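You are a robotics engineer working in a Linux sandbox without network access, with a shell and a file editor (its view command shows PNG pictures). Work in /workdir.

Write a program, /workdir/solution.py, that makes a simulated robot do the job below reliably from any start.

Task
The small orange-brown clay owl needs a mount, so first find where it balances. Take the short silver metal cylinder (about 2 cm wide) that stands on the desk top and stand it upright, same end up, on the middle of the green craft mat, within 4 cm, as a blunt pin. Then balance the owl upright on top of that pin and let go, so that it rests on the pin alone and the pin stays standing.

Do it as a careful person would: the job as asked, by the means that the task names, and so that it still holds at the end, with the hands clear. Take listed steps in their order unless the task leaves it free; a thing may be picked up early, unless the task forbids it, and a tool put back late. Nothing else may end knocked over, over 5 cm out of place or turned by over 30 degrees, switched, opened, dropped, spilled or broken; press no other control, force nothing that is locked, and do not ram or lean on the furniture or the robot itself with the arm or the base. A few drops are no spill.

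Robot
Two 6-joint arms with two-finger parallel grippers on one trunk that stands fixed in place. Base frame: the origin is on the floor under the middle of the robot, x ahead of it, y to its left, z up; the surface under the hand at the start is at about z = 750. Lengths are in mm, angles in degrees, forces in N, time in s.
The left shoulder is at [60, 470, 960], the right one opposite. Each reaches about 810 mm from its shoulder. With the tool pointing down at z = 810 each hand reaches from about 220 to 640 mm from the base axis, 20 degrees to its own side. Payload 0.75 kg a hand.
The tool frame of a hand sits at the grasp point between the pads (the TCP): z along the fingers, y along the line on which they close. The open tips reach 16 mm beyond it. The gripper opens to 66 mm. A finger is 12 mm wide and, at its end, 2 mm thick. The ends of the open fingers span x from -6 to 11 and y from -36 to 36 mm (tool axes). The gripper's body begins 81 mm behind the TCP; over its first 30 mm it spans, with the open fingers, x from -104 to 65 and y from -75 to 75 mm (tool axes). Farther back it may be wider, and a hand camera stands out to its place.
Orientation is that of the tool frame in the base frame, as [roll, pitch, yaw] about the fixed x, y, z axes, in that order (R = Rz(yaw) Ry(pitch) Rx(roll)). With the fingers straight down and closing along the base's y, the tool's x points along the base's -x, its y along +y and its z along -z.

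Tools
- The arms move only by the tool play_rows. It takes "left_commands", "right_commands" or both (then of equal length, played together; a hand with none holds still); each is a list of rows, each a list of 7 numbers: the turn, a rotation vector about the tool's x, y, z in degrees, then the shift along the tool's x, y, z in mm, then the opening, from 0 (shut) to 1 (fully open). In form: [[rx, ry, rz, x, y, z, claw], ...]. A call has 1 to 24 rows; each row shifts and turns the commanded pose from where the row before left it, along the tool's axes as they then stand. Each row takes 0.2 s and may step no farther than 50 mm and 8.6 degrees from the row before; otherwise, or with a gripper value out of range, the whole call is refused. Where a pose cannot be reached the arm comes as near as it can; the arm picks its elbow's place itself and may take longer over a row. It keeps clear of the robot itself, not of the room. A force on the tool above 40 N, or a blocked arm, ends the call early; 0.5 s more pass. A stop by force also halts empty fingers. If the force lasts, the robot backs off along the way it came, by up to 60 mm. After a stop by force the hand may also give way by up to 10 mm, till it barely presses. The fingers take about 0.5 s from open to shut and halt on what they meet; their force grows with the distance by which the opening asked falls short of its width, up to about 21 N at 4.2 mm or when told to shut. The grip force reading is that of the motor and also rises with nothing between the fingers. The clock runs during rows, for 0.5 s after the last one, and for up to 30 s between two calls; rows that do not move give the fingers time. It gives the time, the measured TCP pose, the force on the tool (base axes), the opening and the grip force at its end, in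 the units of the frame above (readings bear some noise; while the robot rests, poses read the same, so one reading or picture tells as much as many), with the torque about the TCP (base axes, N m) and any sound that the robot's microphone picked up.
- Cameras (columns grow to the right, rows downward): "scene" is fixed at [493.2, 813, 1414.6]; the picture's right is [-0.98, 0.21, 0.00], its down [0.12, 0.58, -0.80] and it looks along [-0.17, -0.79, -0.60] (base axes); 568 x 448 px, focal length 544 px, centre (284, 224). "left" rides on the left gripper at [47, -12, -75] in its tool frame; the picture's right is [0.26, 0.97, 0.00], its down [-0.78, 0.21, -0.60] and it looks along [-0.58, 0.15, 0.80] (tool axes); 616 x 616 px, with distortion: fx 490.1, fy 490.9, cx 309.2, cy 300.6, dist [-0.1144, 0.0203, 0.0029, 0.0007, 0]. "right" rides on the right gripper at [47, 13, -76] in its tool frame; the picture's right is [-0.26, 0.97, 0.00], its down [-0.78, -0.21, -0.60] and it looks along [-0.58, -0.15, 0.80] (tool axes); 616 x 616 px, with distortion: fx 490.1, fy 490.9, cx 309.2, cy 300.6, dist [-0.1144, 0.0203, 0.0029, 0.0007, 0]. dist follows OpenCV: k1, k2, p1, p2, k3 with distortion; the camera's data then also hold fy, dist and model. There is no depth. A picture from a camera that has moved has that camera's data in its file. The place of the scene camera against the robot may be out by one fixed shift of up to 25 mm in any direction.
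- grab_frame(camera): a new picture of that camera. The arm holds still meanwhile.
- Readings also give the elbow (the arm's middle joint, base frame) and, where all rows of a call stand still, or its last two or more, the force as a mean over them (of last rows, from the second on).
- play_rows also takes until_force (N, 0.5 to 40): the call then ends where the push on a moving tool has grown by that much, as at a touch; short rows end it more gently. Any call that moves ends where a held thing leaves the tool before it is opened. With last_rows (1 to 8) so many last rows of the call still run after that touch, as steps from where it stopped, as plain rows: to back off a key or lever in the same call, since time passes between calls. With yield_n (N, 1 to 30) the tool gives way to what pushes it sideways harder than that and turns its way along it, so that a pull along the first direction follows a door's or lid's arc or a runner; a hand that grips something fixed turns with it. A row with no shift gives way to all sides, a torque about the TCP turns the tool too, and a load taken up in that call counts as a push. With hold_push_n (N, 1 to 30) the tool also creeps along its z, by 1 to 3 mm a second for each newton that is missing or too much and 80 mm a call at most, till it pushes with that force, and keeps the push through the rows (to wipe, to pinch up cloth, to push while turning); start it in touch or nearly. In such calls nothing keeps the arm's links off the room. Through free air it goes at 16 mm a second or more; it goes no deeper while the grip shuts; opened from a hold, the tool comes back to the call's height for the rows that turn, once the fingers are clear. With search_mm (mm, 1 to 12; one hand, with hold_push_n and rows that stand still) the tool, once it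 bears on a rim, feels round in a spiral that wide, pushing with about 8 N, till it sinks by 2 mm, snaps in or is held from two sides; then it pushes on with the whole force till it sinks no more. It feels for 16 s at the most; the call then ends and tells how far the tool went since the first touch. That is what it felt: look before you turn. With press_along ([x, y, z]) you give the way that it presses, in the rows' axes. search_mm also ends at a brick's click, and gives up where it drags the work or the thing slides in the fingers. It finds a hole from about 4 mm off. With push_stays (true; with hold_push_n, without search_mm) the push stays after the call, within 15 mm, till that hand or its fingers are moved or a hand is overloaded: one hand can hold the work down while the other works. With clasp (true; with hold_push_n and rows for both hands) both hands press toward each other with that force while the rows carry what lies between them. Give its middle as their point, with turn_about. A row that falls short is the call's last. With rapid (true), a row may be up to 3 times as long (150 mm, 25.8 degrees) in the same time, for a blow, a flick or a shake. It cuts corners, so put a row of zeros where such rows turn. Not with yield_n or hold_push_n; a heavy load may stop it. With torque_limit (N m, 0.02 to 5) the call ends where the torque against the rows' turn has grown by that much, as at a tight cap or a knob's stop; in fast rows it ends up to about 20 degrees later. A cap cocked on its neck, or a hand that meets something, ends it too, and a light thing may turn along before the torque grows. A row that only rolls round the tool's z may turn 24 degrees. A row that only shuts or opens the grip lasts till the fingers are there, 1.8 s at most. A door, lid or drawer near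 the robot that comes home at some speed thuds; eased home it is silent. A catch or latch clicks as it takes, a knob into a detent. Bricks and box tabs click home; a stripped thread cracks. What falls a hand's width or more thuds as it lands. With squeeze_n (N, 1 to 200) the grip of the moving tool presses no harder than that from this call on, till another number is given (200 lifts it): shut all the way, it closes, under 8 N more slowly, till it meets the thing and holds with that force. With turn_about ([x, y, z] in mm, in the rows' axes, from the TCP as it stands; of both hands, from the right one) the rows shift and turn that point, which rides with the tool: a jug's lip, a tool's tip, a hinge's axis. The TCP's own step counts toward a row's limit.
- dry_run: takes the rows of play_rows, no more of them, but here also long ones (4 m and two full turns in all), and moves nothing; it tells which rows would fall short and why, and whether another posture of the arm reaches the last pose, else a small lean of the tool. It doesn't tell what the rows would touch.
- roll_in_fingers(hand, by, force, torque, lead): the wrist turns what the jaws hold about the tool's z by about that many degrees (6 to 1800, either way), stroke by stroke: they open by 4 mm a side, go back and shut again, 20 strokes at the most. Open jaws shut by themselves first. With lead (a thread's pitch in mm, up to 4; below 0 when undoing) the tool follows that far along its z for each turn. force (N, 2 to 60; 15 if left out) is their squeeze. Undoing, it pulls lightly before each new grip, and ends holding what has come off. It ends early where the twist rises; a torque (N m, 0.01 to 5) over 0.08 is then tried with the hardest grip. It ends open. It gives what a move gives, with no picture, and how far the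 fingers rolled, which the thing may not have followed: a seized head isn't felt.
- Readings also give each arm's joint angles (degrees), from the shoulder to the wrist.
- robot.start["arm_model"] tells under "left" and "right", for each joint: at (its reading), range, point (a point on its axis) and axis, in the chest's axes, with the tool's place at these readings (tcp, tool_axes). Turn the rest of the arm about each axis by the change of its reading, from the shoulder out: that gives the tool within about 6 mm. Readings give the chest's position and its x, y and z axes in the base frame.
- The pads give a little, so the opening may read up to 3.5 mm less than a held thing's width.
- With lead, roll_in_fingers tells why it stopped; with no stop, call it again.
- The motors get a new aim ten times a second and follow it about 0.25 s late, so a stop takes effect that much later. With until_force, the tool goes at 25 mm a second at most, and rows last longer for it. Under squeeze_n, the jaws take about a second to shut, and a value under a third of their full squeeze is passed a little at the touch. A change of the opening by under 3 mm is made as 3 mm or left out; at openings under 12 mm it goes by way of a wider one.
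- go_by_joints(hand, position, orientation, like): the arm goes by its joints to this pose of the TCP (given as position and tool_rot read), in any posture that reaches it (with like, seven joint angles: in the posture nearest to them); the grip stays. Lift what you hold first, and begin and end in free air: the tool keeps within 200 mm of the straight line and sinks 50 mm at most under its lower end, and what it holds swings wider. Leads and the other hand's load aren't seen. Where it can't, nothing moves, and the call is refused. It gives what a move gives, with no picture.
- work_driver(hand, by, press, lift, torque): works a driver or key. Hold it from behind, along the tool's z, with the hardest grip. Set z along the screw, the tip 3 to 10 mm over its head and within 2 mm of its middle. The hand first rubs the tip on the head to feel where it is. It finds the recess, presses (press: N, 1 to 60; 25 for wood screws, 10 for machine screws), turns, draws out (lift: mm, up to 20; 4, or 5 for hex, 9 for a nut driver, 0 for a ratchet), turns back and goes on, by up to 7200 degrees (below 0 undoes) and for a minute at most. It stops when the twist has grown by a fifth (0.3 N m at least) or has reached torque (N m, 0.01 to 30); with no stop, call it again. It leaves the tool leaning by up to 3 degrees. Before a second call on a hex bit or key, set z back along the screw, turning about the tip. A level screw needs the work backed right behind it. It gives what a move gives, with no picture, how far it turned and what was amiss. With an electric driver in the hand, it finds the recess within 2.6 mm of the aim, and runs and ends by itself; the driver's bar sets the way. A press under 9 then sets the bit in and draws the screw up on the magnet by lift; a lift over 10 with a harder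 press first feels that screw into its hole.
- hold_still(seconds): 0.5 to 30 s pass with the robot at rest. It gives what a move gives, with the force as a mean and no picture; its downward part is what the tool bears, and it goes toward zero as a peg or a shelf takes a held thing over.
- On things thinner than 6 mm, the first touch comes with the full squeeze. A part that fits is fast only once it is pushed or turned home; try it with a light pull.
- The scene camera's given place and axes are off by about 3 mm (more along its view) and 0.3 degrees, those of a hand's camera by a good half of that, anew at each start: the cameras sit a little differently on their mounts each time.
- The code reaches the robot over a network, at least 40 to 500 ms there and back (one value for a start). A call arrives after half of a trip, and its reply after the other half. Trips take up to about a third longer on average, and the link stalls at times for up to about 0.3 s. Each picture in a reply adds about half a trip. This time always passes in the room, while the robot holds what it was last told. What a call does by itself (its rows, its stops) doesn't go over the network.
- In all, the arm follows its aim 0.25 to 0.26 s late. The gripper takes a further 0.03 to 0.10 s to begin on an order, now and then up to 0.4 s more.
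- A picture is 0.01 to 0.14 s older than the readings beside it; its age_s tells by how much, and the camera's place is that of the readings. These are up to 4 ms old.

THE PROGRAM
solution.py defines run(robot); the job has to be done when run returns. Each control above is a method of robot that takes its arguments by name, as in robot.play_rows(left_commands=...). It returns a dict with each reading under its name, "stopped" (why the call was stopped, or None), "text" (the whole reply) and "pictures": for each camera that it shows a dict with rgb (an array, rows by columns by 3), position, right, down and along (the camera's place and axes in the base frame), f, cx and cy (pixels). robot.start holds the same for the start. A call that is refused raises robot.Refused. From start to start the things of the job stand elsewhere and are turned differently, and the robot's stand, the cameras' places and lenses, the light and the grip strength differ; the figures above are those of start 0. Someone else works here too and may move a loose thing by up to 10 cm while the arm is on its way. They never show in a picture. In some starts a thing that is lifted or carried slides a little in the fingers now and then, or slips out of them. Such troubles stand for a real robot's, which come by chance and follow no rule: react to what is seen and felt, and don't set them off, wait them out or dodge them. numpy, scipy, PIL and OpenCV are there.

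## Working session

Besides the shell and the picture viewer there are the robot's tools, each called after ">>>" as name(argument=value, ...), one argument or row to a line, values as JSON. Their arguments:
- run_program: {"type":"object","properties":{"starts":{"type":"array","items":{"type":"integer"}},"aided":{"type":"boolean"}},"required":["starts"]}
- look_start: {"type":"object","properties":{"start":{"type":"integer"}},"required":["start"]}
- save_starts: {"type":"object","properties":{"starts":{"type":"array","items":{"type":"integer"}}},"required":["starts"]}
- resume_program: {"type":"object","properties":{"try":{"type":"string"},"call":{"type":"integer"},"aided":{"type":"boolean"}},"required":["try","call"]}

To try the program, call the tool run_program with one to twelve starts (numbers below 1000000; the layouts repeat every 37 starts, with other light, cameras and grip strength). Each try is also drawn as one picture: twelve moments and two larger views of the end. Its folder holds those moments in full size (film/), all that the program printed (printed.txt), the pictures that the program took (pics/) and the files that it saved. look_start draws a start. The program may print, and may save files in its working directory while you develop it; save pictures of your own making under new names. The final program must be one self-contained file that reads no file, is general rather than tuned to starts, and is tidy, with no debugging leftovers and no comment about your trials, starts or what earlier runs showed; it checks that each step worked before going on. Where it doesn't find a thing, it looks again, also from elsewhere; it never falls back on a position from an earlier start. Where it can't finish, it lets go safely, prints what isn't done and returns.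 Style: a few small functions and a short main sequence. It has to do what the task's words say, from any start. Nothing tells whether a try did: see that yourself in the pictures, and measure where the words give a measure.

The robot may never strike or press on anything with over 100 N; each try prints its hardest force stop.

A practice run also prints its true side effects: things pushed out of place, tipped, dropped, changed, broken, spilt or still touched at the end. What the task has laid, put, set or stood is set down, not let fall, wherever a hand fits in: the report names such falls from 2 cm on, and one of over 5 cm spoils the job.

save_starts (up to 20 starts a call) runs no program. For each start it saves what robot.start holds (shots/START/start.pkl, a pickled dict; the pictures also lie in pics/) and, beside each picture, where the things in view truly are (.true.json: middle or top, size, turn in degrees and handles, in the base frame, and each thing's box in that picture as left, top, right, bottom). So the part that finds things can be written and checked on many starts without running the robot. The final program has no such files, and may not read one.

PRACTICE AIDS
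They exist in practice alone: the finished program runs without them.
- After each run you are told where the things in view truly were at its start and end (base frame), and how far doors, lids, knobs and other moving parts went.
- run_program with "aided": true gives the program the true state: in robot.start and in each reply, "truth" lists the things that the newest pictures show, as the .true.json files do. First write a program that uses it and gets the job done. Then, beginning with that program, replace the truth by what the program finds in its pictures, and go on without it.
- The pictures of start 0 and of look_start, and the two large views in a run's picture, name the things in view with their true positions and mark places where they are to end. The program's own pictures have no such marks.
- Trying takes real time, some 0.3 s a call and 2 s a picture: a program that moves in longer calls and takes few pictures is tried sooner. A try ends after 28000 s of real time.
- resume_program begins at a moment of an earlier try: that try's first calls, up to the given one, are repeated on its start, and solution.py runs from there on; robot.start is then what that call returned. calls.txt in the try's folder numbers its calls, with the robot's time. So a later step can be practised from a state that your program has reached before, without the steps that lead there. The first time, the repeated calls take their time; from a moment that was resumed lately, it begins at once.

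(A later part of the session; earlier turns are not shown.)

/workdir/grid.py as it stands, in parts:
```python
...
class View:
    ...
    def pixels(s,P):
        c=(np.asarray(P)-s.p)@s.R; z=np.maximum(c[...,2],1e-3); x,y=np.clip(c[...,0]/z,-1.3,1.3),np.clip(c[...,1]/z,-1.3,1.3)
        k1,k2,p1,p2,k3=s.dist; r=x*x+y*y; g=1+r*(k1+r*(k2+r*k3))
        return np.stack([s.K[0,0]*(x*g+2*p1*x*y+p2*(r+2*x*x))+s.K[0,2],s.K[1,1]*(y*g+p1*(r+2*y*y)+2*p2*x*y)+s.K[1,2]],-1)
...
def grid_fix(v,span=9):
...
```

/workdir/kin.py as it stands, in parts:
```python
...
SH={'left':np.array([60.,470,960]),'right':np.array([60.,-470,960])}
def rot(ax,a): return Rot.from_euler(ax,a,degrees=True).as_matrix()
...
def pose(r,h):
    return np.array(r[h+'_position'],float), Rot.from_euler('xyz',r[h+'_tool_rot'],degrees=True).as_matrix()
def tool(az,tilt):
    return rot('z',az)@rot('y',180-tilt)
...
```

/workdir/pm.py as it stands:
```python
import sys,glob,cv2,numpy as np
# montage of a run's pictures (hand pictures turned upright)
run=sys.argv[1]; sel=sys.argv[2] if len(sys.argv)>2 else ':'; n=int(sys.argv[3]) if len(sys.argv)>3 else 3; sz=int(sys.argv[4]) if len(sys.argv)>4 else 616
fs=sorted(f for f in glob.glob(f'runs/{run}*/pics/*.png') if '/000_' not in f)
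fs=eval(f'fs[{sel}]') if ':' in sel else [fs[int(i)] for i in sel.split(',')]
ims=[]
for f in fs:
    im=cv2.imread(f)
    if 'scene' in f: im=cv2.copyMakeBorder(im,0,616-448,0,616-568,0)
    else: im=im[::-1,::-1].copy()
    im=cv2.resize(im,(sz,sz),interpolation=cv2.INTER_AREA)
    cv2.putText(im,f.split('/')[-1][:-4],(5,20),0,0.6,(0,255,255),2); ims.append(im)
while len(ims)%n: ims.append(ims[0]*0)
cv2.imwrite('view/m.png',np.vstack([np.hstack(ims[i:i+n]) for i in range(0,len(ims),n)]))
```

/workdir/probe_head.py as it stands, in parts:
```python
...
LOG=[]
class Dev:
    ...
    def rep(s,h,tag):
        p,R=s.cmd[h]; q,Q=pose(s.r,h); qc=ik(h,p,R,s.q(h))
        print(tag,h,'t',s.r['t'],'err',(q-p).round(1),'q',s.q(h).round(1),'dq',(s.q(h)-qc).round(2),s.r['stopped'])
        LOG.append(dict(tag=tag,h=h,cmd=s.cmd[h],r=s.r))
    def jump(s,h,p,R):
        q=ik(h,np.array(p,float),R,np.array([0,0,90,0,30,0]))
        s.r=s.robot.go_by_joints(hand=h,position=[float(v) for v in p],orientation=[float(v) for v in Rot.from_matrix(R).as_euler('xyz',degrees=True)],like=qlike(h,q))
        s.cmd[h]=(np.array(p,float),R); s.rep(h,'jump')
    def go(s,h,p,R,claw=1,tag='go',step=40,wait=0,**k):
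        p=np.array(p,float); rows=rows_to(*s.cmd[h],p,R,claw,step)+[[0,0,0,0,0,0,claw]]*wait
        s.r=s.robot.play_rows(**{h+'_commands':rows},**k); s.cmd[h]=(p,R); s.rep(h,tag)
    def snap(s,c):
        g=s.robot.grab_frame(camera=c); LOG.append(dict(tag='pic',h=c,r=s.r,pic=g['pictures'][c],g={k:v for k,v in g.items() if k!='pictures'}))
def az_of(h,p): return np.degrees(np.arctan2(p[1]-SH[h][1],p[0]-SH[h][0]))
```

```bash
cd /workdir; python3 - <<'E'
from grid import *
import pickle
d=pickle.load(open('shots/4/start.pkl','rb'))
ims=[]
for h in('left','right'):
    v=View(d['pictures'][h]); R,p,*_=grid_fix(v)
    xy=v.p[:2]+(p[:2]-v.p[:2]+[545,22]+5)%10-5
    v.R=R; v.p=np.r_[xy,p[2]]
    X,Y=np.meshgrid(np.arange(220,-220,-.667)+545,np.arange(290,-290,-.667)+22,indexing='ij')
    uv=v.pixels(np.stack([X,Y,X*0+752],-1)).astype(np.float32)
    im=cv2.remap(v.rgb,uv[...,0],uv[...,1],cv2.INTER_LINEAR)[:,:,::-1].copy()
    cv2.rectangle(im,(int(40*1.5),int(35*1.5)),(int(540*1.5),int(405*1.5)),(0,0,255),1)
    cv2.drawMarker(im,(435,330),(0,0,255))
    ims.append(im)
cv2.imwrite('view/m.png',np.hstack(ims))
E
```

```text
(no output)
```

View /workdir/view/m.png

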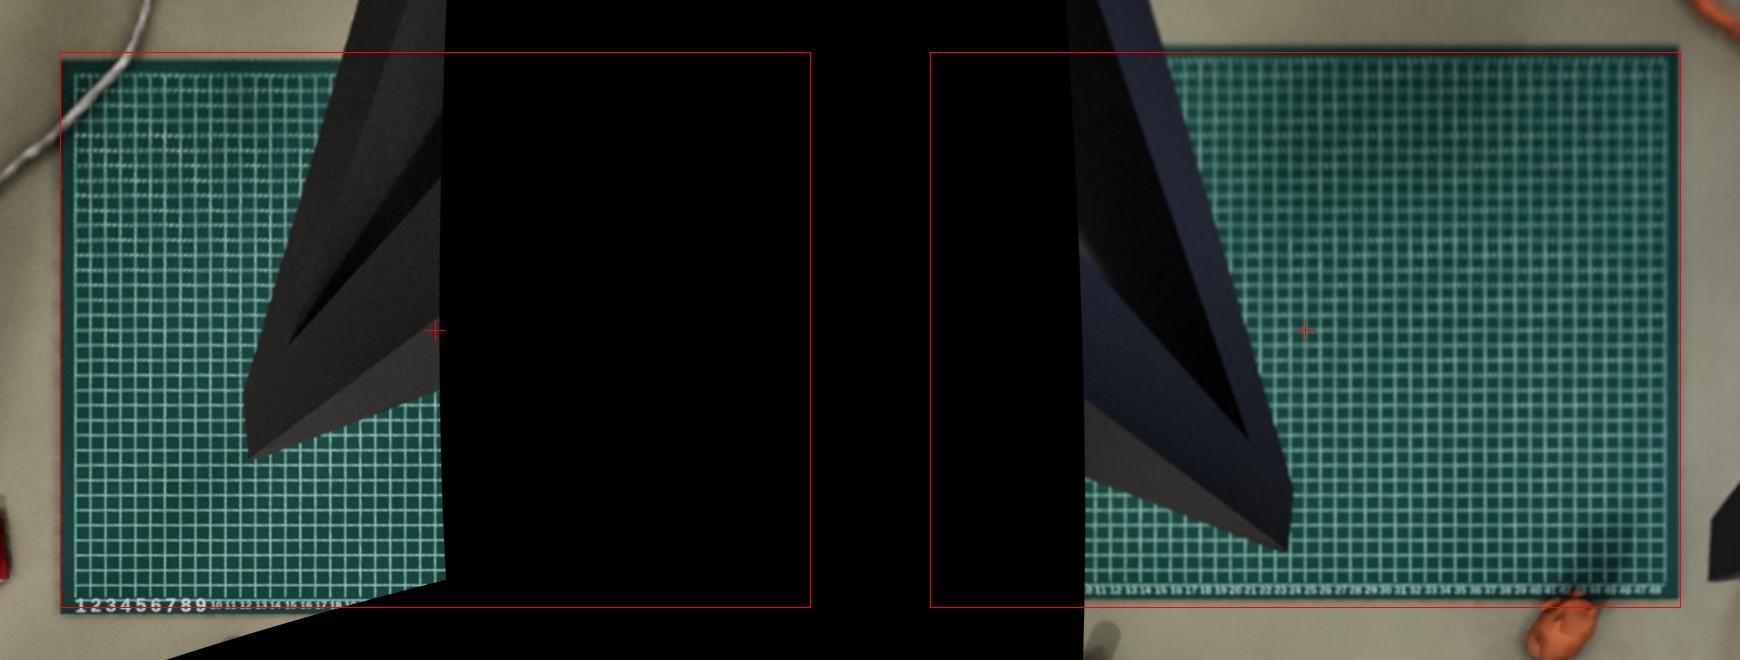

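```bash
cd /workdir; cat > p_geom.py <<'E'
"""Stand the metal cylinder on the middle of the craft mat and balance the clay owl on it."""
import cv2
import numpy as np
from scipy.ndimage import map_coordinates
from scipy.optimize import least_squares
from scipy.spatial.transform import Rotation

UP = np.array([0.0, 0.0, 1.0])
DESK_Z = 750.0
MAT_Z = 752.0
MAT_SIZE = np.array([370.0, 500.0])
CELL = 10.0                                   # pitch of the mat's printed grid


class Trouble(Exception):
    """A step did not work."""


# ---------------------------------------------------------------- geometry

def turn(vector):
    """Rotation matrix of a rotation vector in radians."""
    return cv2.Rodrigues(np.array(vector, float))[0]


def rotvec(matrix):
    return Rotation.from_matrix(matrix).as_rotvec()


def about_z(degrees):
    return turn([0, 0, np.radians(degrees)])


def about_y(degrees):
    return turn([0, np.radians(degrees), 0])


def unit(vectors):
    return vectors / np.linalg.norm(vectors, axis=-1, keepdims=True)


def tool_axes(heading, tilt):
    """Tool that points down, leaned by tilt toward heading, with level jaws."""
    return about_z(heading) @ about_y(180 - tilt)


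# ---------------------------------------------------------------- pictures

class View:
    """A picture with its camera's place p and axes R (right, down, along)."""

    def __init__(self, picture):
        self.rgb = picture["rgb"].astype(np.float32)
        self.p = np.array(picture["position"], float)
        self.R = turn(rotvec(np.array([picture[k] for k in ("right", "down", "along")], float).T))
        self.f = picture["f"]
        self.K = np.array([[self.f, 0, picture["cx"]], [0, picture.get("fy", self.f), picture["cy"]], [0, 0, 1]])
        self.dist = np.array(picture.get("dist", np.zeros(5)), float)
        self.on_grid = False
        r, g, b = cv2.split(cv2.GaussianBlur(self.rgb, (0, 0), 1.0) + 4)
        green = (g > 1.3 * r) & (g > 0.97 * b) & (b > 1.08 * r) & (g > 22)
        self.mat = cv2.morphologyEx(green.astype(np.uint8), cv2.MORPH_CLOSE, np.ones((9, 9), np.uint8))

    def rays(self, pixels):
        flat = cv2.undistortPoints(np.array(pixels, float).reshape(-1, 1, 2), self.K, self.dist).reshape(-1, 2)
        return np.c_[flat, np.ones(len(flat))] @ self.R.T

    def on_level(self, pixels, z):
        rays = self.rays(pixels)
        return self.p + rays * ((z - self.p[2]) / np.minimum(rays[:, 2:], -1e-3))

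    def pixels(self, points):
        c = (points - self.p) @ self.R
        x, y = (np.clip(c[..., i] / np.maximum(c[..., 2], 1e-3), -1.3, 1.3) for i in (0, 1))
        k1, k2, p1, p2, k3 = self.dist
        r = x * x + y * y
        gain = 1 + r * (k1 + r * (k2 + r * k3))
        bent = np.stack([x * gain + 2 * p1 * x * y + p2 * (r + 2 * x * x),
                         y * gain + 2 * p2 * x * y + p1 * (r + 2 * y * y)], -1)
        return bent * self.K.diagonal()[:2] + self.K[:2, 2]

    def inside(self, pixels):
        return ((pixels > 2) & (pixels < np.array(self.rgb.shape[1::-1]) - 3)).all(-1)


def sample(image, pixels):
    return map_coordinates(image, [pixels[..., 1], pixels[..., 0]], order=1, output=float)


# ---------------------------------------------------------------- the mat as a ruler

def grid_lines(view):
    """Rays to points on the mat's white lines, and the normals of the planes through these lines."""
    grey = cv2.GaussianBlur(view.rgb.mean(2), (0, 0), 1.3)
    gy, gx = np.gradient(grey)
    (gxy, gxx), gyy = np.gradient(gx), np.gradient(gy)[0]
    half = np.hypot((gxx - gyy) / 2, gxy)
    across, along = (gxx + gyy) / 2 - half, (gxx + gyy) / 2 + half
    angle = 0.5 * np.arctan2(-2 * gxy, gyy - gxx)
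    normal = np.dstack([np.cos(angle), np.sin(angle)])
    offset = (gx * normal[..., 0] + gy * normal[..., 1]) / np.maximum(-across, 1e-6)
    ridge = (across < -0.012 * grey) & (abs(along) < -0.3 * across) & (abs(offset) < 0.55)
    y, x = np.nonzero(ridge & (cv2.erode(view.mat, np.ones((5, 5), np.uint8)) > 0))
    if len(x) < 200:
        return None
    y, x = y[::len(x) // 5000 + 1], x[::len(x) // 5000 + 1]
    pixels = np.c_[x, y] + offset[y, x, None] * normal[y, x]
    rays = view.rays(pixels)
    return unit(rays), unit(np.cross(rays, view.rays(pixels + normal[y, x, ::-1] * [1, -1])))


def slants(rays, normals, twist):
    """How far each bit of line is from lying at a fixed x, and at a fixed y."""
    R = turn(twist)
    return ((normals @ R.T)[:, :2] / np.sqrt(1 - (rays @ R.T)[:, :2] ** 2))[:, ::-1]


def fit_grid(view):
    """The camera's true axes, and its place up to whole cells; None if the grid is not seen well."""
    lines = grid_lines(view)
    if lines is None:
        return None
    rays, normals = lines
    steps, few = np.radians(np.arange(-9, 10, 3)), slice(None, None, len(rays) // 400 + 1)
    twist = min(([a, b, c] for a in steps for b in steps for c in steps),
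                key=lambda t: np.minimum(abs(slants(rays[few], normals[few], t)).min(1), 0.12).mean())
    off = abs(slants(rays, normals, twist))
    family, seen, height = off.argmin(1), rays @ turn(twist).T, max(view.p[2] - MAT_Z, 20)
    flat = seen[:, :2] / np.maximum(-seen[:, 2:], 1e-3)
    place = flat[np.arange(len(flat)), family]
    spacing = view.f * CELL / height / (1 + place ** 2)
    keep = (off.min(1) < 0.15) & (off.max(1) > 0.3) & (seen[:, 2] < -0.1) & (spacing > 5)
    rays, family, flat, place, spacing = (a[keep] for a in (rays, family, flat, place, spacing))
    if np.bincount(family, minlength=2).min() < 60:
        return None

    def misses(x, part):
        d = rays[part] @ turn(x[:3]).T
        at = x[3:5][family[part]] - x[5] * d[np.arange(len(d)), family[part]] / d[:, 2]
        return ((at / CELL + 0.5) % 1 - 0.5) * spacing[part]

    # Lock on to a well seen patch of the grid, then take in more and more of it.
    steep = np.argsort((flat ** 2).sum(1))
    for seed in steep[[len(steep) // 8, len(steep) // 3, len(steep) // 25]]:
        away = np.linalg.norm(flat - flat[seed], axis=1) * height
        patch = away < max(35, np.sort(away)[100])
        heights = np.arange(max(0.93 * height - 14, 15), 1.07 * height + 14, height / 200)
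        waves = np.exp(2j * np.pi * heights[:, None] * place[patch] / CELL)
        waves = np.stack([waves[:, family[patch] == i].sum(1) for i in (0, 1)], 1)
        best = abs(waves).sum(1).argmax()
        x = np.r_[twist, -np.angle(waves[best]) * CELL / 2 / np.pi, heights[best]]
        for reach in away[patch].max() * np.array([1, 1.5, 2.2, 3.5, 6, 99]):
            x = least_squares(lambda x: np.r_[misses(x, away <= reach), 20 * (x[:3] - twist)], x,
                              loss="cauchy", f_scale=0.7, x_scale=[0.01] * 3 + [1] * 3, ftol=1e-4).x
        if (abs(misses(x, away >= 0)) < 0.7).mean() > 0.7:
            return turn(x[:3]) @ view.R, np.r_[x[3:5], MAT_Z + x[5]]
    return None
E
cat > p_arm0.py <<'E'
SHOULDER = {"left": np.array([60.0, 470.0, 960.0]), "right": np.array([60.0, -470.0, 960.0])}
UPPER_ARM, ELBOW_CRANK, FOREARM, HAND = 305.9, 11.23, 300.0, 199.7
def forward(hand, q):
    R = about_z(q[0])
    p = SHOULDER[hand] + UPPER_ARM * (R @ about_y(q[1] + ELBOW_CRANK))[:, 2]
    R = R @ about_y(q[1] + q[2])
    p = p + FOREARM * R[:, 2]
    R = R @ about_z(q[3]) @ about_y(q[4]) @ about_z(q[5])
    return p + HAND * R[:, 2], R
def inverse(hand, p, R):
    d = p - HAND * R[:, 2] - SHOULDER[hand]
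    span = np.linalg.norm(d)
    if span > UPPER_ARM + FOREARM - 2:
        return None
    lift = np.arccos((UPPER_ARM ** 2 + span ** 2 - FOREARM ** 2) / (2 * UPPER_ARM * span))
    bend = np.arccos((span ** 2 - UPPER_ARM ** 2 - FOREARM ** 2) / (2 * UPPER_ARM * FOREARM))
    q = np.degrees([np.arctan2(d[1], d[0]), np.arccos(d[2] / span) - lift, bend]) + [0, -ELBOW_CRANK, ELBOW_CRANK]
    M = (about_z(q[0]) @ about_y(q[1] + q[2])).T @ R
    return np.r_[q, np.degrees([np.arctan2(M[1, 2], M[0, 2]), np.arccos(M[2, 2]), np.arctan2(M[2, 1], -M[2, 0])])]
E
cat > probe.py <<'E'
def run(robot):
    D=Dev(robot); owl,pin,mat=D.T['owl'],D.T['coupler'],D.T['mat']
    LOG.append(dict(tag='truth',T=D.T))
    for h,s,ob in(('right',1,owl),('left',-1,pin)):
        p=np.array([mat[0]-235,mat[1]-s*330,1000.]); p[1]=s*-1*min(-s*p[1],280)
        D.jump(h,p,tool(s*88,0)); D.snap(h)
        R=tool(s*95,35)
        D.go(h,ob-R[:,2]*60+[0,0,90],R,tag='down'); D.snap(h)
        D.go(h,ob-R[:,2]*60+[0,0,25],R,tag='down',step=20); D.snap(h)
        D.go(h,ob-R[:,2]*30+[0,0,22],R,tag='down',step=20); D.snap(h)
        D.go(h,ob-R[:,2]*30+[0,0,130],R,tag='up',step=20)
        az=az_of(h,mat); R=tool(az+s*15,35)
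        p=SH[h]+rot('z',az)@[min(660,np.linalg.norm((mat-SH[h])[:2])),0,-80]
        D.go(h,p,R,tag='out'); D.snap(h)
        D.go(h,p-[0,0,60],R,tag='down',step=15); D.snap(h)
        D.go(h,p+[0,0,20],R,tag='up',step=15)
        D.go(h,p-rot('z',az)@[100,0,-20],R,tag='in',step=20)
        D.go(h,[330,-s*300,1000],tool(s*60,10),tag='park')
    pickle.dump(LOG,open('log.pkl','wb'))
E
sed -i 's/^        print(tag,h/        0 and print(tag,h/' probe_head.py
cat kin.py probe_head.py probe.py > solution.py
```

```text
(no output)
```

>>> run_program(
  starts=[2,5,9,14],
  aided=true,
)

```text
start 2: the program ran to its end; ended at 36 s after 32 calls; force stops 0; side effects: none; picture: runs/005_start2/film.png
truly, at the start (base frame, mm): shaft coupler middle [265.0, 97.0, 762.0], turned -63.0 degrees; green craft mat middle [545.0, 22.0, 751.0], turned -90.0 degrees; clay owl middle [250.0, -233.0, 778.0], turned -133.0 degrees; computer mouse middle [365.0, -328.0, 765.0], turned -96.0 degrees; filament tube middle [556.0, -394.0, 1097.0]; feeder tube middle [705.0, -335.0, 1129.0]; desk printer print head middle [537.0, -554.0, 924.0], slid to 0.0 (shut 0.0, open 140.0); motor mount middle [399.0, 340.0, 758.0], turned -90.0 degrees; desk printer gantry middle [591.0, -554.0, 896.0], slid to -0.0 (shut 0.0, open 240.0)
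truly, at the end (base frame, mm): shaft coupler middle [265.0, 97.0, 762.0], turned -63.0 degrees; green craft mat middle [545.0, 22.0, 751.0], turned -90.0 degrees; clay owl middle [250.0, -233.0, 778.0], turned -133.0 degrees; computer mouse middle [365.0, -328.0, 765.0], turned -96.0 degrees; motor mount middle [399.0, 340.0, 758.0], turned -90.0 degrees; filament tube middle [556.0, -394.0, 1097.0]; desk printer print head middle [537.0, -554.0, 924.0], slid to 0.0 (shut 0.0, open 140.0); belt tension knob middle [305.0, -587.0, 800.0], turned to 0.0 degrees (shut 0.0, open 360.0); short black lead middle [289.0, -586.0, 752.0]; desk printer gantry middle [591.0, -554.0, 896.0], slid to -0.0 (shut 0.0, open 240.0); black build plate middle [530.0, -599.0, 854.0], turned -90.0 degrees; desk printer bed middle [538.0, -597.0, 846.0], slid to 0.0 (shut 0.0, open 110.0); laptop lid middle [390.0, 620.0, 774.0], turned to -0.0 degrees (shut 0.0, open 115.0); laptop middle [390.0, 620.0, 758.0], turned -90.0 degrees; feeder tube middle [705.0, -335.0, 1129.0]; print head cable middle [596.0, -597.0, 1103.0]
truly, parts that move: desk printer print head slides from 0 (shut) to 140 (open) mm: 0 at the start, 0 to 0 on the way, 0 at the end; desk printer gantry slides from 0 (shut) to 240 (open) mm: -0 at the start, -0 to -0 on the way, -0 at the end; desk printer bed slides from 0 (shut) to 110 (open) mm: 0 at the start, 0 to 0 on the way, 0 at the end; green organiser box left clip turns from 0 (shut) to 80 (open) degrees: 0 at the start, 0 to 0 on the way, 0 at the end; blue spring clamp jaw turns from 0 (shut) to 38 (open) degrees: -0 at the start, -0 to -0 on the way, -0 at the end; green organiser box lid turns from 0 (shut) to 110 (open) degrees: -0 at the start, -0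 to -0 on the way, -0 at the end; laptop lid turns from 0 (shut) to 115 (open) degrees: -0 at the start, -0 to -0 on the way, -0 at the end; belt tension knob turns from 0 (shut) to 360 (open) degrees: 0 at the start, 0 to 0 on the way, 0 at the end

start 5: the program ran to its end; ended at 34 s after 32 calls; force stops 0; side effects: none; picture: runs/005_start5/film.png
truly, at the start (base frame, mm): shaft coupler middle [286.0, 226.0, 762.0], turned 59.0 degrees; green craft mat middle [495.0, 72.0, 751.0], turned -90.0 degrees; clay owl middle [244.0, -127.0, 778.0], turned 114.0 degrees; motor mount middle [349.0, 390.0, 758.0], turned -90.0 degrees; computer mouse middle [315.0, -278.0, 765.0], turned -96.0 degrees; usb cable middle [694.0, 424.0, 753.0]; filament tube middle [506.0, -344.0, 1097.0]; usb hub middle [550.0, 630.0, 765.0], turned -90.0 degrees; laptop lid middle [340.0, 670.0, 774.0], turned to -0.0 degrees (shut 0.0, open 115.0); laptop middle [340.0, 670.0, 758.0], turned -90.0 degrees; feeder tube middle [655.0, -285.0, 1129.0]; orange test lead middle [694.0, -210.0, 753.0]
truly, at the end (base frame, mm): shaft coupler middle [286.0, 226.0, 762.0], turned 59.0 degrees; green craft mat middle [495.0, 72.0, 751.0], turned -90.0 degrees; clay owl middle [244.0, -127.0, 778.0], turned 114.0 degrees; filament tube middle [506.0, -344.0, 1097.0]; computer mouse middle [315.0, -278.0, 765.0], turned -96.0 degrees; motor mount middle [349.0, 390.0, 758.0], turned -90.0 degrees; desk printer print head middle [487.0, -504.0, 924.0], slid to 0.0 (shut 0.0, open 140.0); desk printer gantry middle [541.0, -504.0, 896.0], slid to -0.0 (shut 0.0, open 240.0); belt tension knob middle [255.0, -537.0, 800.0], turned to 0.0 degrees (shut 0.0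, open 360.0); black build plate middle [480.0, -549.0, 854.0], turned -90.0 degrees; desk printer bed middle [488.0, -547.0, 846.0], slid to 0.0 (shut 0.0, open 110.0); print head cable middle [546.0, -547.0, 1103.0]; short black lead middle [239.0, -536.0, 752.0]; feeder tube middle [655.0, -285.0, 1129.0]; laptop lid middle [340.0, 670.0, 774.0], turned to -0.0 degrees (shut 0.0, open 115.0); laptop middle [340.0, 670.0, 758.0], turned -90.0 degrees
truly, parts that move: laptop lid turns from 0 (shut) to 115 (open) degrees: -0 at the start, -0 to -0 on the way, -0 at the end; belt tension knob turns from 0 (shut) to 360 (open) degrees: 0 at the start, 0 to 0 on the way, 0 at the end; desk printer print head slides from 0 (shut) to 140 (open) mm: 0 at the start, 0 to 0 on the way, 0 at the end; desk printer gantry slides from 0 (shut) to 240 (open) mm: -0 at the start, -0 to -0 on the way, -0 at the end; desk printer bed slides from 0 (shut) to 110 (open) mm: 0 at the start, 0 to 0 on the way, 0 at the end; green organiser box left clip turns from 0 (shut) to 80 (open) degrees: 0 at the start, 0 to 0 on the way, 0 at the end; green organiser box right clip turns from 0 (shut) to 80 (open) degrees: 0 at the start, 0 to 0 on the way, 0 at the end; blue spring clamp jaw turns from 0 (shut) to 38 (open) degrees: -0 at the start, -0 to -0 on the way, -0 at the end

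start 9: the program ran to its end; ended at 35 s after 32 calls; force stops 0; side effects: none; picture: runs/005_start9/film.png
truly, at the start (base frame, mm): shaft coupler middle [303.0, 187.0, 762.0], turned 28.0 degrees; green craft mat middle [595.0, 72.0, 751.0], turned -90.0 degrees; clay owl middle [373.0, -127.0, 778.0], turned -40.0 degrees; computer mouse middle [415.0, -278.0, 765.0], turned -96.0 degrees; motor mount middle [449.0, 390.0, 758.0], turned -90.0 degrees; filament tube middle [606.0, -344.0, 1097.0]
truly, at the end (base frame, mm): shaft coupler middle [303.0, 187.0, 762.0], turned 28.0 degrees; green craft mat middle [595.0, 72.0, 751.0], turned -90.0 degrees; clay owl middle [373.0, -127.0, 778.0], turned -40.0 degrees; computer mouse middle [415.0, -278.0, 765.0], turned -96.0 degrees; motor mount middle [449.0, 390.0, 758.0], turned -90.0 degrees; filament tube middle [606.0, -344.0, 1097.0]; short black lead middle [339.0, -536.0, 752.0]; black build plate middle [580.0, -549.0, 854.0], turned -90.0 degrees; desk printer gantry middle [641.0, -504.0, 896.0], slid to -0.0 (shut 0.0, open 240.0); desk printer bed middle [588.0, -546.0, 846.0], slid to 0.0 (shut 0.0, open 110.0); laptop lid middle [440.0, 670.0, 774.0], turned to -0.0 degrees (shut 0.0, open 115.0); laptop middle [440.0, 670.0, 758.0], turned -90.0 degrees; feeder tube middle [755.0, -285.0, 1129.0]
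truly, parts that move: desk printer gantry slides from 0 (shut) to 240 (open) mm: -0 at the start, -0 to -0 on the way, -0 at the end; desk printer bed slides from 0 (shut) to 110 (open) mm: 0 at the start, 0 to 0 on the way, 0 at the end; green organiser box left clip turns from 0 (shut) to 80 (open) degrees: 0 at the start, 0 to 0 on the way, 0 at the end; belt tension knob turns from 0 (shut) to 360 (open) degrees: 0 at the start, 0 to 0 on the way, 0 at the end; desk printer print head slides from 0 (shut) to 140 (open) mm: 0 at the start, 0 to 0 on the way, 0 at the end; green organiser box right clip turns from 0 (shut) to 80 (open) degrees: 0 at the start, 0 to 0 on the way, 0 at the end; laptop lid turns from 0 (shut) to 115 (open) degrees: -0 at the start, -0 to -0 on the way, -0 at the end

start 14: the program ran to its end; ended at 45 s after 32 calls; force stops 0; side effects: none; picture: runs/005_start14/film.png
truly, at the start (base frame, mm): shaft coupler middle [253.0, 48.0, 762.0], turned -57.0 degrees; green craft mat middle [545.0, -78.0, 751.0], turned -90.0 degrees; clay owl middle [316.0, -273.0, 778.0], turned 179.0 degrees; filament tube middle [556.0, -494.0, 1097.0]; motor mount middle [399.0, 240.0, 758.0], turned -90.0 degrees; computer mouse middle [365.0, -428.0, 765.0], turned -96.0 degrees; feeder tube middle [705.0, -435.0, 1129.0]
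truly, at the end (base frame, mm): green craft mat middle [545.0, -78.0, 751.0], turned -90.0 degrees; clay owl middle [316.0, -273.0, 778.0], turned 179.0 degrees; motor mount middle [399.0, 240.0, 758.0], turned -90.0 degrees; computer mouse middle [365.0, -428.0, 765.0], turned -96.0 degrees; filament tube middle [556.0, -494.0, 1097.0]; laptop lid middle [390.0, 520.0, 774.0], turned to -0.0 degrees (shut 0.0, open 115.0); laptop middle [390.0, 520.0, 758.0], turned -90.0 degrees; usb stick middle [600.0, 480.0, 803.0], turned -90.0 degrees; usb hub middle [600.0, 480.0, 765.0], turned -90.0 degrees; feeder tube middle [705.0, -435.0, 1129.0]; desk printer gantry middle [591.0, -654.0, 896.0], slid to -0.0 (shut 0.0, open 240.0)
truly, parts that move: desk printer gantry slides from 0 (shut) to 240 (open) mm: -0 at the start, -0 to -0 on the way, -0 at the end; green organiser box left clip turns from 0 (shut) to 80 (open) degrees: 0 at the start, 0 to 0 on the way, 0 at the end; blue spring clamp jaw turns from 0 (shut) to 38 (open) degrees: -0 at the start, -0 to -0 on the way, -0 at the end; green organiser box lid turns from 0 (shut) to 110 (open) degrees: -0 at the start, -0 to -0 on the way, -0 at the end; grey spring clamp jaw turns from 0 (shut) to 38 (open) degrees: -0 at the start, -0 to -0 on the way, -0 at the end; laptop lid turns from 0 (shut) to 115 (open) degrees: -0 at the start, -0 to -0 on the way, -0 at the end; desk printer print head slides from 0 (shut) to 140 (open) mm: 0 at the start, 0 to 0 on the way, 0 at the end; belt tension knob turns from 0 (shut) to 360 (open) degrees: 0 at the start, 0 to 0 on the way, 0 at the end
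```

```bash
cd /workdir; cat > an1.py <<'E'
exec(open('p_geom.py').read()); exec(open('p_arm0.py').read())
import pickle,sys,glob,time,kin
np.set_printoptions(suppress=True,precision=2,linewidth=200)
for f in sorted(glob.glob('runs/005*/log.pkl')):
    L=pickle.load(open(f,'rb')); T=L[0]['T']; print(f)
    for h in('right','left'):
        A=[];B=[];out=[]
        for e in L[1:]:
            if e['h']!=h: continue
            p,R=kin.pose(e['r'],h); q=inverse(h,p,R)
            if e['tag']=='pic':
                v=View(e['pic']); t=time.time(); r=fit_grid(v)
                if r is None: out.append('none'); continue
                w=np.degrees(rotvec(r[0]@v.R.T)); dp=r[1]-v.p; dp[:2]=(dp[:2]+T['mat'][:2]-MAT_SIZE/2+5)%10-5
                J=np.array([np.degrees(rotvec(forward(h,q+np.eye(6)[i]*.01)[1]@forward(h,q)[1].T))/.01 for i in range(6)]).T
                A.append(J);B.append(w)
                out.append(f'{w.round(1)}{dp.round(1)}')
            elif '-q' in sys.argv:
                qc=inverse(h,*e['cmd']); print('   ',h,e['tag'],q.round(0),(q-qc),'SHORT' if 'short' in e['r']['text'] else '')
        if '-q' not in sys.argv:
            A=np.vstack(A);B=np.hstack(B); d=np.linalg.solve(A.T@A+.05*np.eye(6),A.T@B)
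            print(h,*out,'\n   offsets',d,'res',np.abs(A@d-B).max().round(2))
E
python3 an1.py; python3 an1.py -q | sed -n '1,42p;64,84p'
```

```text
runs/005_start14/log.pkl
right [0.4 1.6 3.9][4.5 4.7 3.5] [ 1.6 -1.4  3.4][-4.7 -3.8  1.3] [ 1.6 -1.5  3.1][-4.4 -3.7  1.6] [ 1.6 -1.6  3. ][-4.  -3.5  1.7] [-1.1 -0.7  3.3][2.9 2.9 1.5] [-1.1 -0.7  3.3][2.9 3.1 1.1] 
   offsets [-0.04 -0.16 -0.16  1.03  1.28 -4.12] res 0.19
left [-2.4 -2.4  2.3][ 3.1 -3.8 -3.9] [-1.2 -1.   3.7][ 4.8 -2.4 -0.5] none none [-2.9 -1.2  2.8][4.2 4.4 0.9] [-2.8 -1.3  2.8][4.9 4.5 0.9] 
   offsets [ 0.42 -0.31 -0.31 -0.36 -2.66 -1.86] res 0.22
runs/005_start2/log.pkl
right [-1.5  1.4  3.2][-0.7 -1.5  0.6] [0.  0.1 4. ][-2.4  1.8  0.4] [ 0.7 -0.1  4. ][-1.9  3.3  0.9] [ 1.  -0.3  3.9][-2.3  4.3  1. ] [-2.4 -0.2  3.2][-2.3 -3.  -0.6] [-2.2 -0.2  3.3][-2.4 -2.8 -0.9] 
   offsets [ 0.42  0.04  0.04 -0.55  1.92 -2.6 ] res 0.12
left [-1.5  2.1  6.1][-2.6  4.7  0.2] [-1.4  4.8  5.5][-0.5  3.9  1.5] [-1.6  4.6  5.9][0.5 3.2 1.5] none [-2.8  4.3  5.2][-0.1  4.   1.8] [-2.8  4.3  5.4][0.5 3.8 1.7] 
   offsets [ 1.1  -0.26 -0.26 -2.66  1.39 -4.33] res 0.2
runs/005_start5/log.pkl
right [ 1.2  0.2 -2.8][-1.9  2.8 -1.5] [ 0.6  1.5 -2.9][-0.8  1.8  2.1] [ 0.3  1.4 -3.1][-0.5  1.5  1.6] [ 0.1  1.4 -3.1][-0.4  1.1  1.9] [ 1.7  1.5 -2.6][0.4 2.6 2.9] [ 1.7  1.5 -2.6][0.7 2.8 2.8] 
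   offsets [-0.   -0.09 -0.09  1.   -0.49  2.52] res 0.1
left [1.6 0.8 3.1][3.2 0.9 2.6] [0.4 3.  1.2][1.  0.2 2.1] [-0.3  2.9  1.3][ 1.1 -0.8  2.7] [-0.4  2.9  1.3][ 1.2 -1.3  3. ] [0.3 2.4 1.8][1.2 0.8 0.7] [0.1 2.4 1.7][1.4 0.6 1.1] 
   offsets [ 0.16  0.11  0.11  0.58  1.51 -2.9 ] res 0.14
runs/005_start9/log.pkl
right [ 2.9  0.7 -0.8][-1.7  1.9 -0.4] [ 2.  -0.1 -2. ][ 1.6 -1.1  5.3] [ 1.9 -0.2 -2.6][ 2.6 -1.2  4.2] [ 1.7 -0.2 -2.8][ 2.5 -1.7  4.5] [ 2.6  0.9 -1.1][ 1.6 -4.3  4.6] [ 2.3  0.6 -1.6][ 3.6 -2.3  4.7] 
   offsets [-0.66 -0.18 -0.18  2.71 -0.72 -0.46] res 0.23
left [ 1.8 -1.  -0.6][-0.5  0.2  4. ] [ 1.8 -0.8 -1.7][-0.1  3.3  0.3] [ 1.1 -0.5 -1.9][-0.7  3.3  0.9] none [ 1.8 -0.9 -0.8][ 4.8  0.6 -0.4] [ 1.8 -0.9 -1. ][-3.6  0.2 -0.5] 
   offsets [-0.15  0.07  0.07  2.15  0.04  0.03] res 0.24
runs/005_start14/log.pkl
    right jump [ 37.  -5. 110.  -0.  78. -50.] [-0.07  1.81 -0.12 -0.02  0.16  0.65] 
    right down [  11.   -5.  132.   42.   57. -110.] [ 0.47 -0.15 -0.25 -0.88  0.17  0.43] 
    right down [  10.    6.  136.   50.   48. -123.] [ 0.09 -0.13 -0.35 -0.79  0.44  0.39] 
    right down [  14.   11.  137.   57.   43. -128.] [-0.24 -0.31 -0.22 -0.84  0.42  0.56] 
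    right up [  14.   -4.  131.   42.   57. -105.] [-0.04  1.89  0.59 -0.12 -0.41 -0.37] 
    right out [ 36.  39.  74.  19.  35. -31.] [-0.13  0.01  1.48  0.6  -0.5  -0.66] 
    right down [ 36.  45.  75.  22.  29. -35.] [-0.02  0.21  0.12 -0.05  0.21  0.01] 
    right up [ 36.  40.  73.  17.  38. -29.] [-0.06  2.9   1.21  0.36 -0.68 -0.58] 
    right in [ 35.  23. 101.  25.  27. -38.] [ 0.12  2.75 -0.25  0.16  0.11 -0.29] 
    right park [ 29. -10. 115.   6.  68. -32.] [ 0.25  1.78 -0.09 -0.02 -0.55  0.2 ] 
    left jump [-41.  -2. 106.   0.  78.  47.] [-0.11  1.7   0.03  0.06  0.11 -0.14] 
    left down [-53.   9. 118. -43.  34.  75.] [ 0.29  0.01 -0.34  1.28  1.03 -0.71] 
    left down [-53.  18. 121. -60.  27.  94.] [ 0.2   0.17 -0.45  1.31  0.74 -0.96] 
    left down [-55.  24. 120. -67.  24. 100.] [ 0.23  0.05  0.44  1.35  0.57 -1.03] 
    left up [-55.  11. 116. -40.  35.  70.] [ 0.09  2.12  0.8  -0.21 -0.38  0.21] 
    left out [-45.  47.  60. -16.  42.  27.] [-0.02  0.19  1.67 -0.65 -0.53  0.56] 
    left down [-45.  52.  60. -18.  36.  30.] [ 0.01  0.54 -0.26  0.05  0.71 -0.15] 
    left up [-45.  49.  57. -15.  45.  25.] [-0.01  3.    0.91 -0.22 -0.17  0.14] 
    left in [-45.  29.  92. -21.  31.  34.] [-0.15  2.74 -0.31  0.26  0.4  -0.16] 
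    left park [-29. -10. 115.  -6.  68.  32.] [-0.14  1.59  0.05 -0.17 -0.62 -0.23] 
runs/005_start2/log.pkl
    right jump [ 37.  -5. 110.  -0.  78. -50.] [ 0.26  1.81 -0.2  -0.03  0.24  0.38] 
    right down [  24.  -13.  142.   45.   50. -101.] [ 0.28  0.76 -0.48 -0.89  0.29  0.25] 
    right down [  24.   -2.  147.   59.   39. -120.] [ 0.12 -0.24 -0.33 -0.6   0.29  0.22] 
    right down [  27.    5.  147.   70.   34. -130.] [-0.45 -0.31 -0.   -0.69  0.29  0.11] 
    right up [ 27. -14. 140.  44.  50. -95.] [-0.25  1.48  0.97  0.09 -0.23 -0.64] 
    right out [ 42.  47.  59.  15.  42. -27.] [-0.02 -0.07  1.52 -0.11 -0.   -0.18] 
    right down [ 42.  52.  60.  18.  36. -30.] [ 0.02  0.33 -0.08 -0.05  0.4  -0.06] 
    right up [ 42.  49.  58.  15.  45. -26.] [-0.01  2.97  1.46  0.43 -0.53 -0.72] 
    right in [ 42.  29.  91.  22.  31. -35.] [ 0.04  3.01 -0.45  0.23  0.43 -0.52] 
    right park [ 29. -10. 115.   5.  67. -32.] [ 0.4   1.84 -0.05 -0.04 -0.66  0.35] 
    left jump [-37.  -6. 110.  -0.  77.  51.] [-0.05  1.69  0.03 -0.12  0.   -0.14] 
    left down [-46.   4. 125. -46.  36.  84.] [ 0.16 -0.18 -0.18  1.53  0.43 -0.93] 
    left down [-46.  14. 129. -65.  29. 105.] [ 0.12 -0.13  0.04  0.1  -0.03  0.06] 
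    left down [-48.  20. 127. -73.  26. 112.] [ 0.08 -0.15  0.89  0.21 -0.02 -0.23] 
    left up [-48.   6. 123. -44.  37.  79.] [-0.11  2.06  0.92 -0.09 -0.59  0.12] 
    left out [-40.  47.  59. -16.  42.  26.] [-0.2   0.37  1.01 -0.21 -0.17 -0.04] 
    left down [-40.  52.  60. -18.  36.  30.] [-0.1   0.54 -0.43  0.28  0.71 -0.16] 
    left up [-40.  49.  57. -15.  45.  26.] [-0.15  3.14  1.   -0.18 -0.2   0.33] 
    left in [-39.  29.  92. -21.  31.  34.] [-0.07  2.98 -0.28  0.03  0.4   0.2 ] 
    left park [-29. -10. 116.  -6.  67.  33.] [ 0.08  1.64  0.46 -0.45 -0.81  0.23] 
runs/005_start9/log.pkl
    right jump [ 36.   4.  98.  -0.  79. -52.] [ 0.33  1.87 -0.12 -0.11  0.23  0.66] 
    right down [ 31.  13. 108.  41.  51. -89.] [ 0.18  0.37 -0.7  -1.35  0.67  0.85] 
    right down [  31.   20.  112.   50.   42. -100.] [ 0.12  0.1  -0.39 -0.75  0.36  0.8 ] 
    right down [  33.   25.  112.   54.   39. -104.] [-0.16  0.17  0.78 -0.31  0.16  0.21] 
    right up [ 33.  15. 107.  41.  51. -85.] [-0.03  2.05  0.84 -0.05 -0.31 -0.18] 
    right out [ 42.  47.  60.  16.  42. -27.] [-0.3  -0.27  1.99  0.38 -0.36 -0.44] 
    right down [ 42.  52.  60.  17.  36. -29.] [-0.08  0.47 -0.13 -0.7   0.31  0.67] 
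    right up [ 42.  49.  57.  14.  45. -25.] [ 0.04  2.96  0.9  -0.37 -0.31  0.21] 
    right in [ 42.  28.  92.  21.  31. -33.] [ 0.33  2.44 -0.13 -0.85  0.2   0.83] 
    right park [ 29. -10. 116.   6.  67. -33.] [ 0.14  1.36  0.46  0.16 -1.05 -0.08] 
    left jump [-32.   0. 101.  -0.  79.  55.] [-0.06  0.08 -0.01 -0.12  0.1  -0.33] 
    left down [-28.   0. 130. -47.  46. 100.] [-0.17 -0.06 -0.46  1.28  0.58 -0.81] 
    left down [-28.  11. 133. -60.  38. 117.] [-0.03 -0.1  -0.28  0.95  0.36 -0.81] 
    left down [-31.  16. 133. -68.  34. 124.] [ 0.26 -0.29  0.76  0.73  0.25 -0.41] 
    left up [-31.   1. 128. -45.  46.  95.] [ 0.14  1.76  0.77  0.22 -0.11 -0.09] 
    left out [-33.  47.  60. -16.  42.  27.] [ 0.29 -0.05  2.05 -0.61 -0.58  0.68] 
    left down [-33.  52.  61. -18.  35.  30.] [ 0.06  0.17  0.63  0.04  0.02 -0.04] 
    left up [-33.  49.  57. -15.  45.  26.] [ 0.11  3.2   0.82 -0.11 -0.1   0.21] 
    left in [-33.  29.  92. -21.  31.  34.] [-0.23  2.75 -0.27  0.29  0.44 -0.3 ] 
    left park [-29. -10. 115.  -6.  68.  32.] [ 0.09  1.86 -0.14 -0.29 -0.52 -0.25] 
```

```bash
cd /workdir; cat > an2.py <<'E'
exec(open('p_geom.py').read()); exec(open('p_arm0.py').read())
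import pickle,sys,glob,time,kin
np.set_printoptions(suppress=True,precision=2,linewidth=200)
for f in sorted(glob.glob('runs/005*/log.pkl')):
    L=pickle.load(open(f,'rb')); T=L[0]['T']; print(f)
    for h in('right','left'):
        data=[]
        for e in L[1:]:
            if e['h']!=h or e['tag']!='pic': continue
            p,R=kin.pose(e['r'],h); q=inverse(h,p,R)
            v=View(e['pic']); r=fit_grid(v)
            if r is None: continue
            data.append((q,R.T@(v.p-p),R.T@v.R,r[0],r[1]+[*(T['mat'][:2]-MAT_SIZE/2),0]))
        def res(x,wp):
            out=[]
            for q,cp,cR,Rt,pt in data:
                p,R=forward(h,q+x[:6]); dp=pt-(p+R@(cp+x[6:9])); dp[:2]=(dp[:2]+5)%10-5
                out+=[*np.degrees(rotvec(Rt@(R@cR).T))/.2,*(dp*wp)]
            return np.r_[out,x[:6]/[.15,.15,.15,2,2,2],x[6:9]/1.2]
        x=least_squares(res,np.zeros(9),args=(0,)).x
        print(h,'rot only',x[:6],'pos res',res(x,1)[:-9].reshape(-1,6)[:,3:].round(1).tolist())
        x=least_squares(res,x,args=(1,)).x; r=res(x,1)[:-9].reshape(-1,6)
        print('    both',x,'max',abs(r[:,:3]).max()*.2,abs(r[:,3:]).max(0), np.mean([d[1] for d in data],0))
E
python3 an2.py; python3 pm.py 005_start2 0,1,3,6,7,9
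```

```text
runs/005_start14/log.pkl
right rot only [-0.08 -0.06 -0.06  1.09  1.17 -4.27] pos res [[4.4, -4.4, 2.7], [3.7, 4.2, 0.4], [3.5, 4.1, 0.7], [3.7, 4.2, 0.8], [3.3, -4.8, 1.2], [3.1, -4.7, 0.8]]
    both [-0.18 -0.3  -0.1   1.    1.57 -4.21  0.03 -4.1   1.22] max 0.2882482865628764 [0.97 3.23 2.41] [ 47.02  12.88 -74.32]
left rot only [ 0.01 -0.05 -0.05 -0.26 -3.29 -2.2 ] pos res [[-0.1, 1.9, -1.8], [-0.1, 1.3, -1.4], [-0.2, 0.7, -1.7], [0.2, 0.6, -1.5]]
    both [ 0.05 -0.04  0.03 -0.28 -3.34 -2.14  1.04 -0.11  0.7 ] max 0.1399858153302701 [0.3  0.63 0.69] [ 47.16 -12.99 -75.04]
runs/005_start2/log.pkl
right rot only [ 0.11  0.04  0.04 -0.57  2.01 -2.88] pos res [[-0.2, 2.3, -0.9], [-0.3, 2.6, 0.7], [0.1, 2.4, 0.8], [-0.6, 2.7, 0.7], [-0.2, 1.5, 1.3], [-0.2, 1.5, 1.0]]
    both [ 0.19  0.02  0.02 -0.55  2.04 -2.8  -1.59 -0.13  0.47] max 0.15355781585848355 [0.47 0.71 0.55] [ 47.72  12.22 -75.08]
left rot only [ 0.24 -0.15 -0.15 -2.52  0.87 -5.16] pos res [[-4.2, -1.4, -1.1], [-3.9, -2.4, -2.2], [-4.1, -2.7, -2.0], [-4.7, -1.1, -2.2], [-4.5, -1.3, -2.3]]
    both [ 0.08 -0.08 -0.15 -2.57  0.84 -5.26  0.85 -2.55  1.23] max 0.38942343986966904 [1.24 2.05 0.55] [ 46.84 -12.42 -75.09]
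runs/005_start5/log.pkl
right rot only [ 0.04 -0.07 -0.07  0.99 -0.55  2.56] pos res [[1.1, -0.4, -1.3], [0.9, -0.7, 0.7], [0.7, -0.4, 0.5], [0.8, -0.5, 1.0], [2.6, -1.4, 0.9], [2.7, -1.2, 0.8]]
    both [-0.13 -0.14  0.02  1.   -0.51  2.41 -0.65 -0.73 -0.01] max 0.15111838673060402 [0.67 0.39 1.31] [ 47.13  12.83 -74.81]
left rot only [ 0.02  0.03  0.03  0.62  1.6  -3.11] pos res [[-2.9, -1.6, 1.2], [-3.0, -0.3, 1.6], [-3.1, 0.1, 1.8], [-3.2, 0.1, 1.9], [-4.4, -0.2, 1.4], [-3.8, 0.1, 1.6]]
    both [-0.09 -0.05  0.15  0.57  1.58 -3.16 -0.29 -2.05 -1.49] max 0.2010395366265649 [1.32 1.22 0.34] [ 47.06 -12.79 -75.3 ]
runs/005_start9/log.pkl
right rot only [-0.21 -0.08 -0.08  2.78 -1.05 -0.2 ] pos res [[-0.5, -3.3, 0.9], [-0.1, 4.6, 3.2], [0.1, -4.6, 2.4], [-0.1, -4.6, 2.9], [1.2, 1.3, 1.8], [2.8, 3.6, 2.1]]
    both [-0.64 -0.28  0.15  2.82 -0.85 -0.59  0.71  0.05 -2.36] max 0.18487382254828513 [1.42 3.08 1.73] [ 47.4   12.15 -74.87]
left rot only [-0.05  0.03  0.03  2.19  0.14  0.07] pos res [[-3.0, -3.8, 2.9], [-0.6, -0.3, 1.4], [-0.6, 0.4, 1.8], [3.2, -3.1, 0.9], [-5.0, -3.3, 0.7]]
    both [-0.19  0.11 -0.05  2.19  0.06 -0.06 -1.16 -1.25 -1.35] max 0.2453033777325624 [4.65 1.52 1.79] [ 46.86 -12.05 -74.95]
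```

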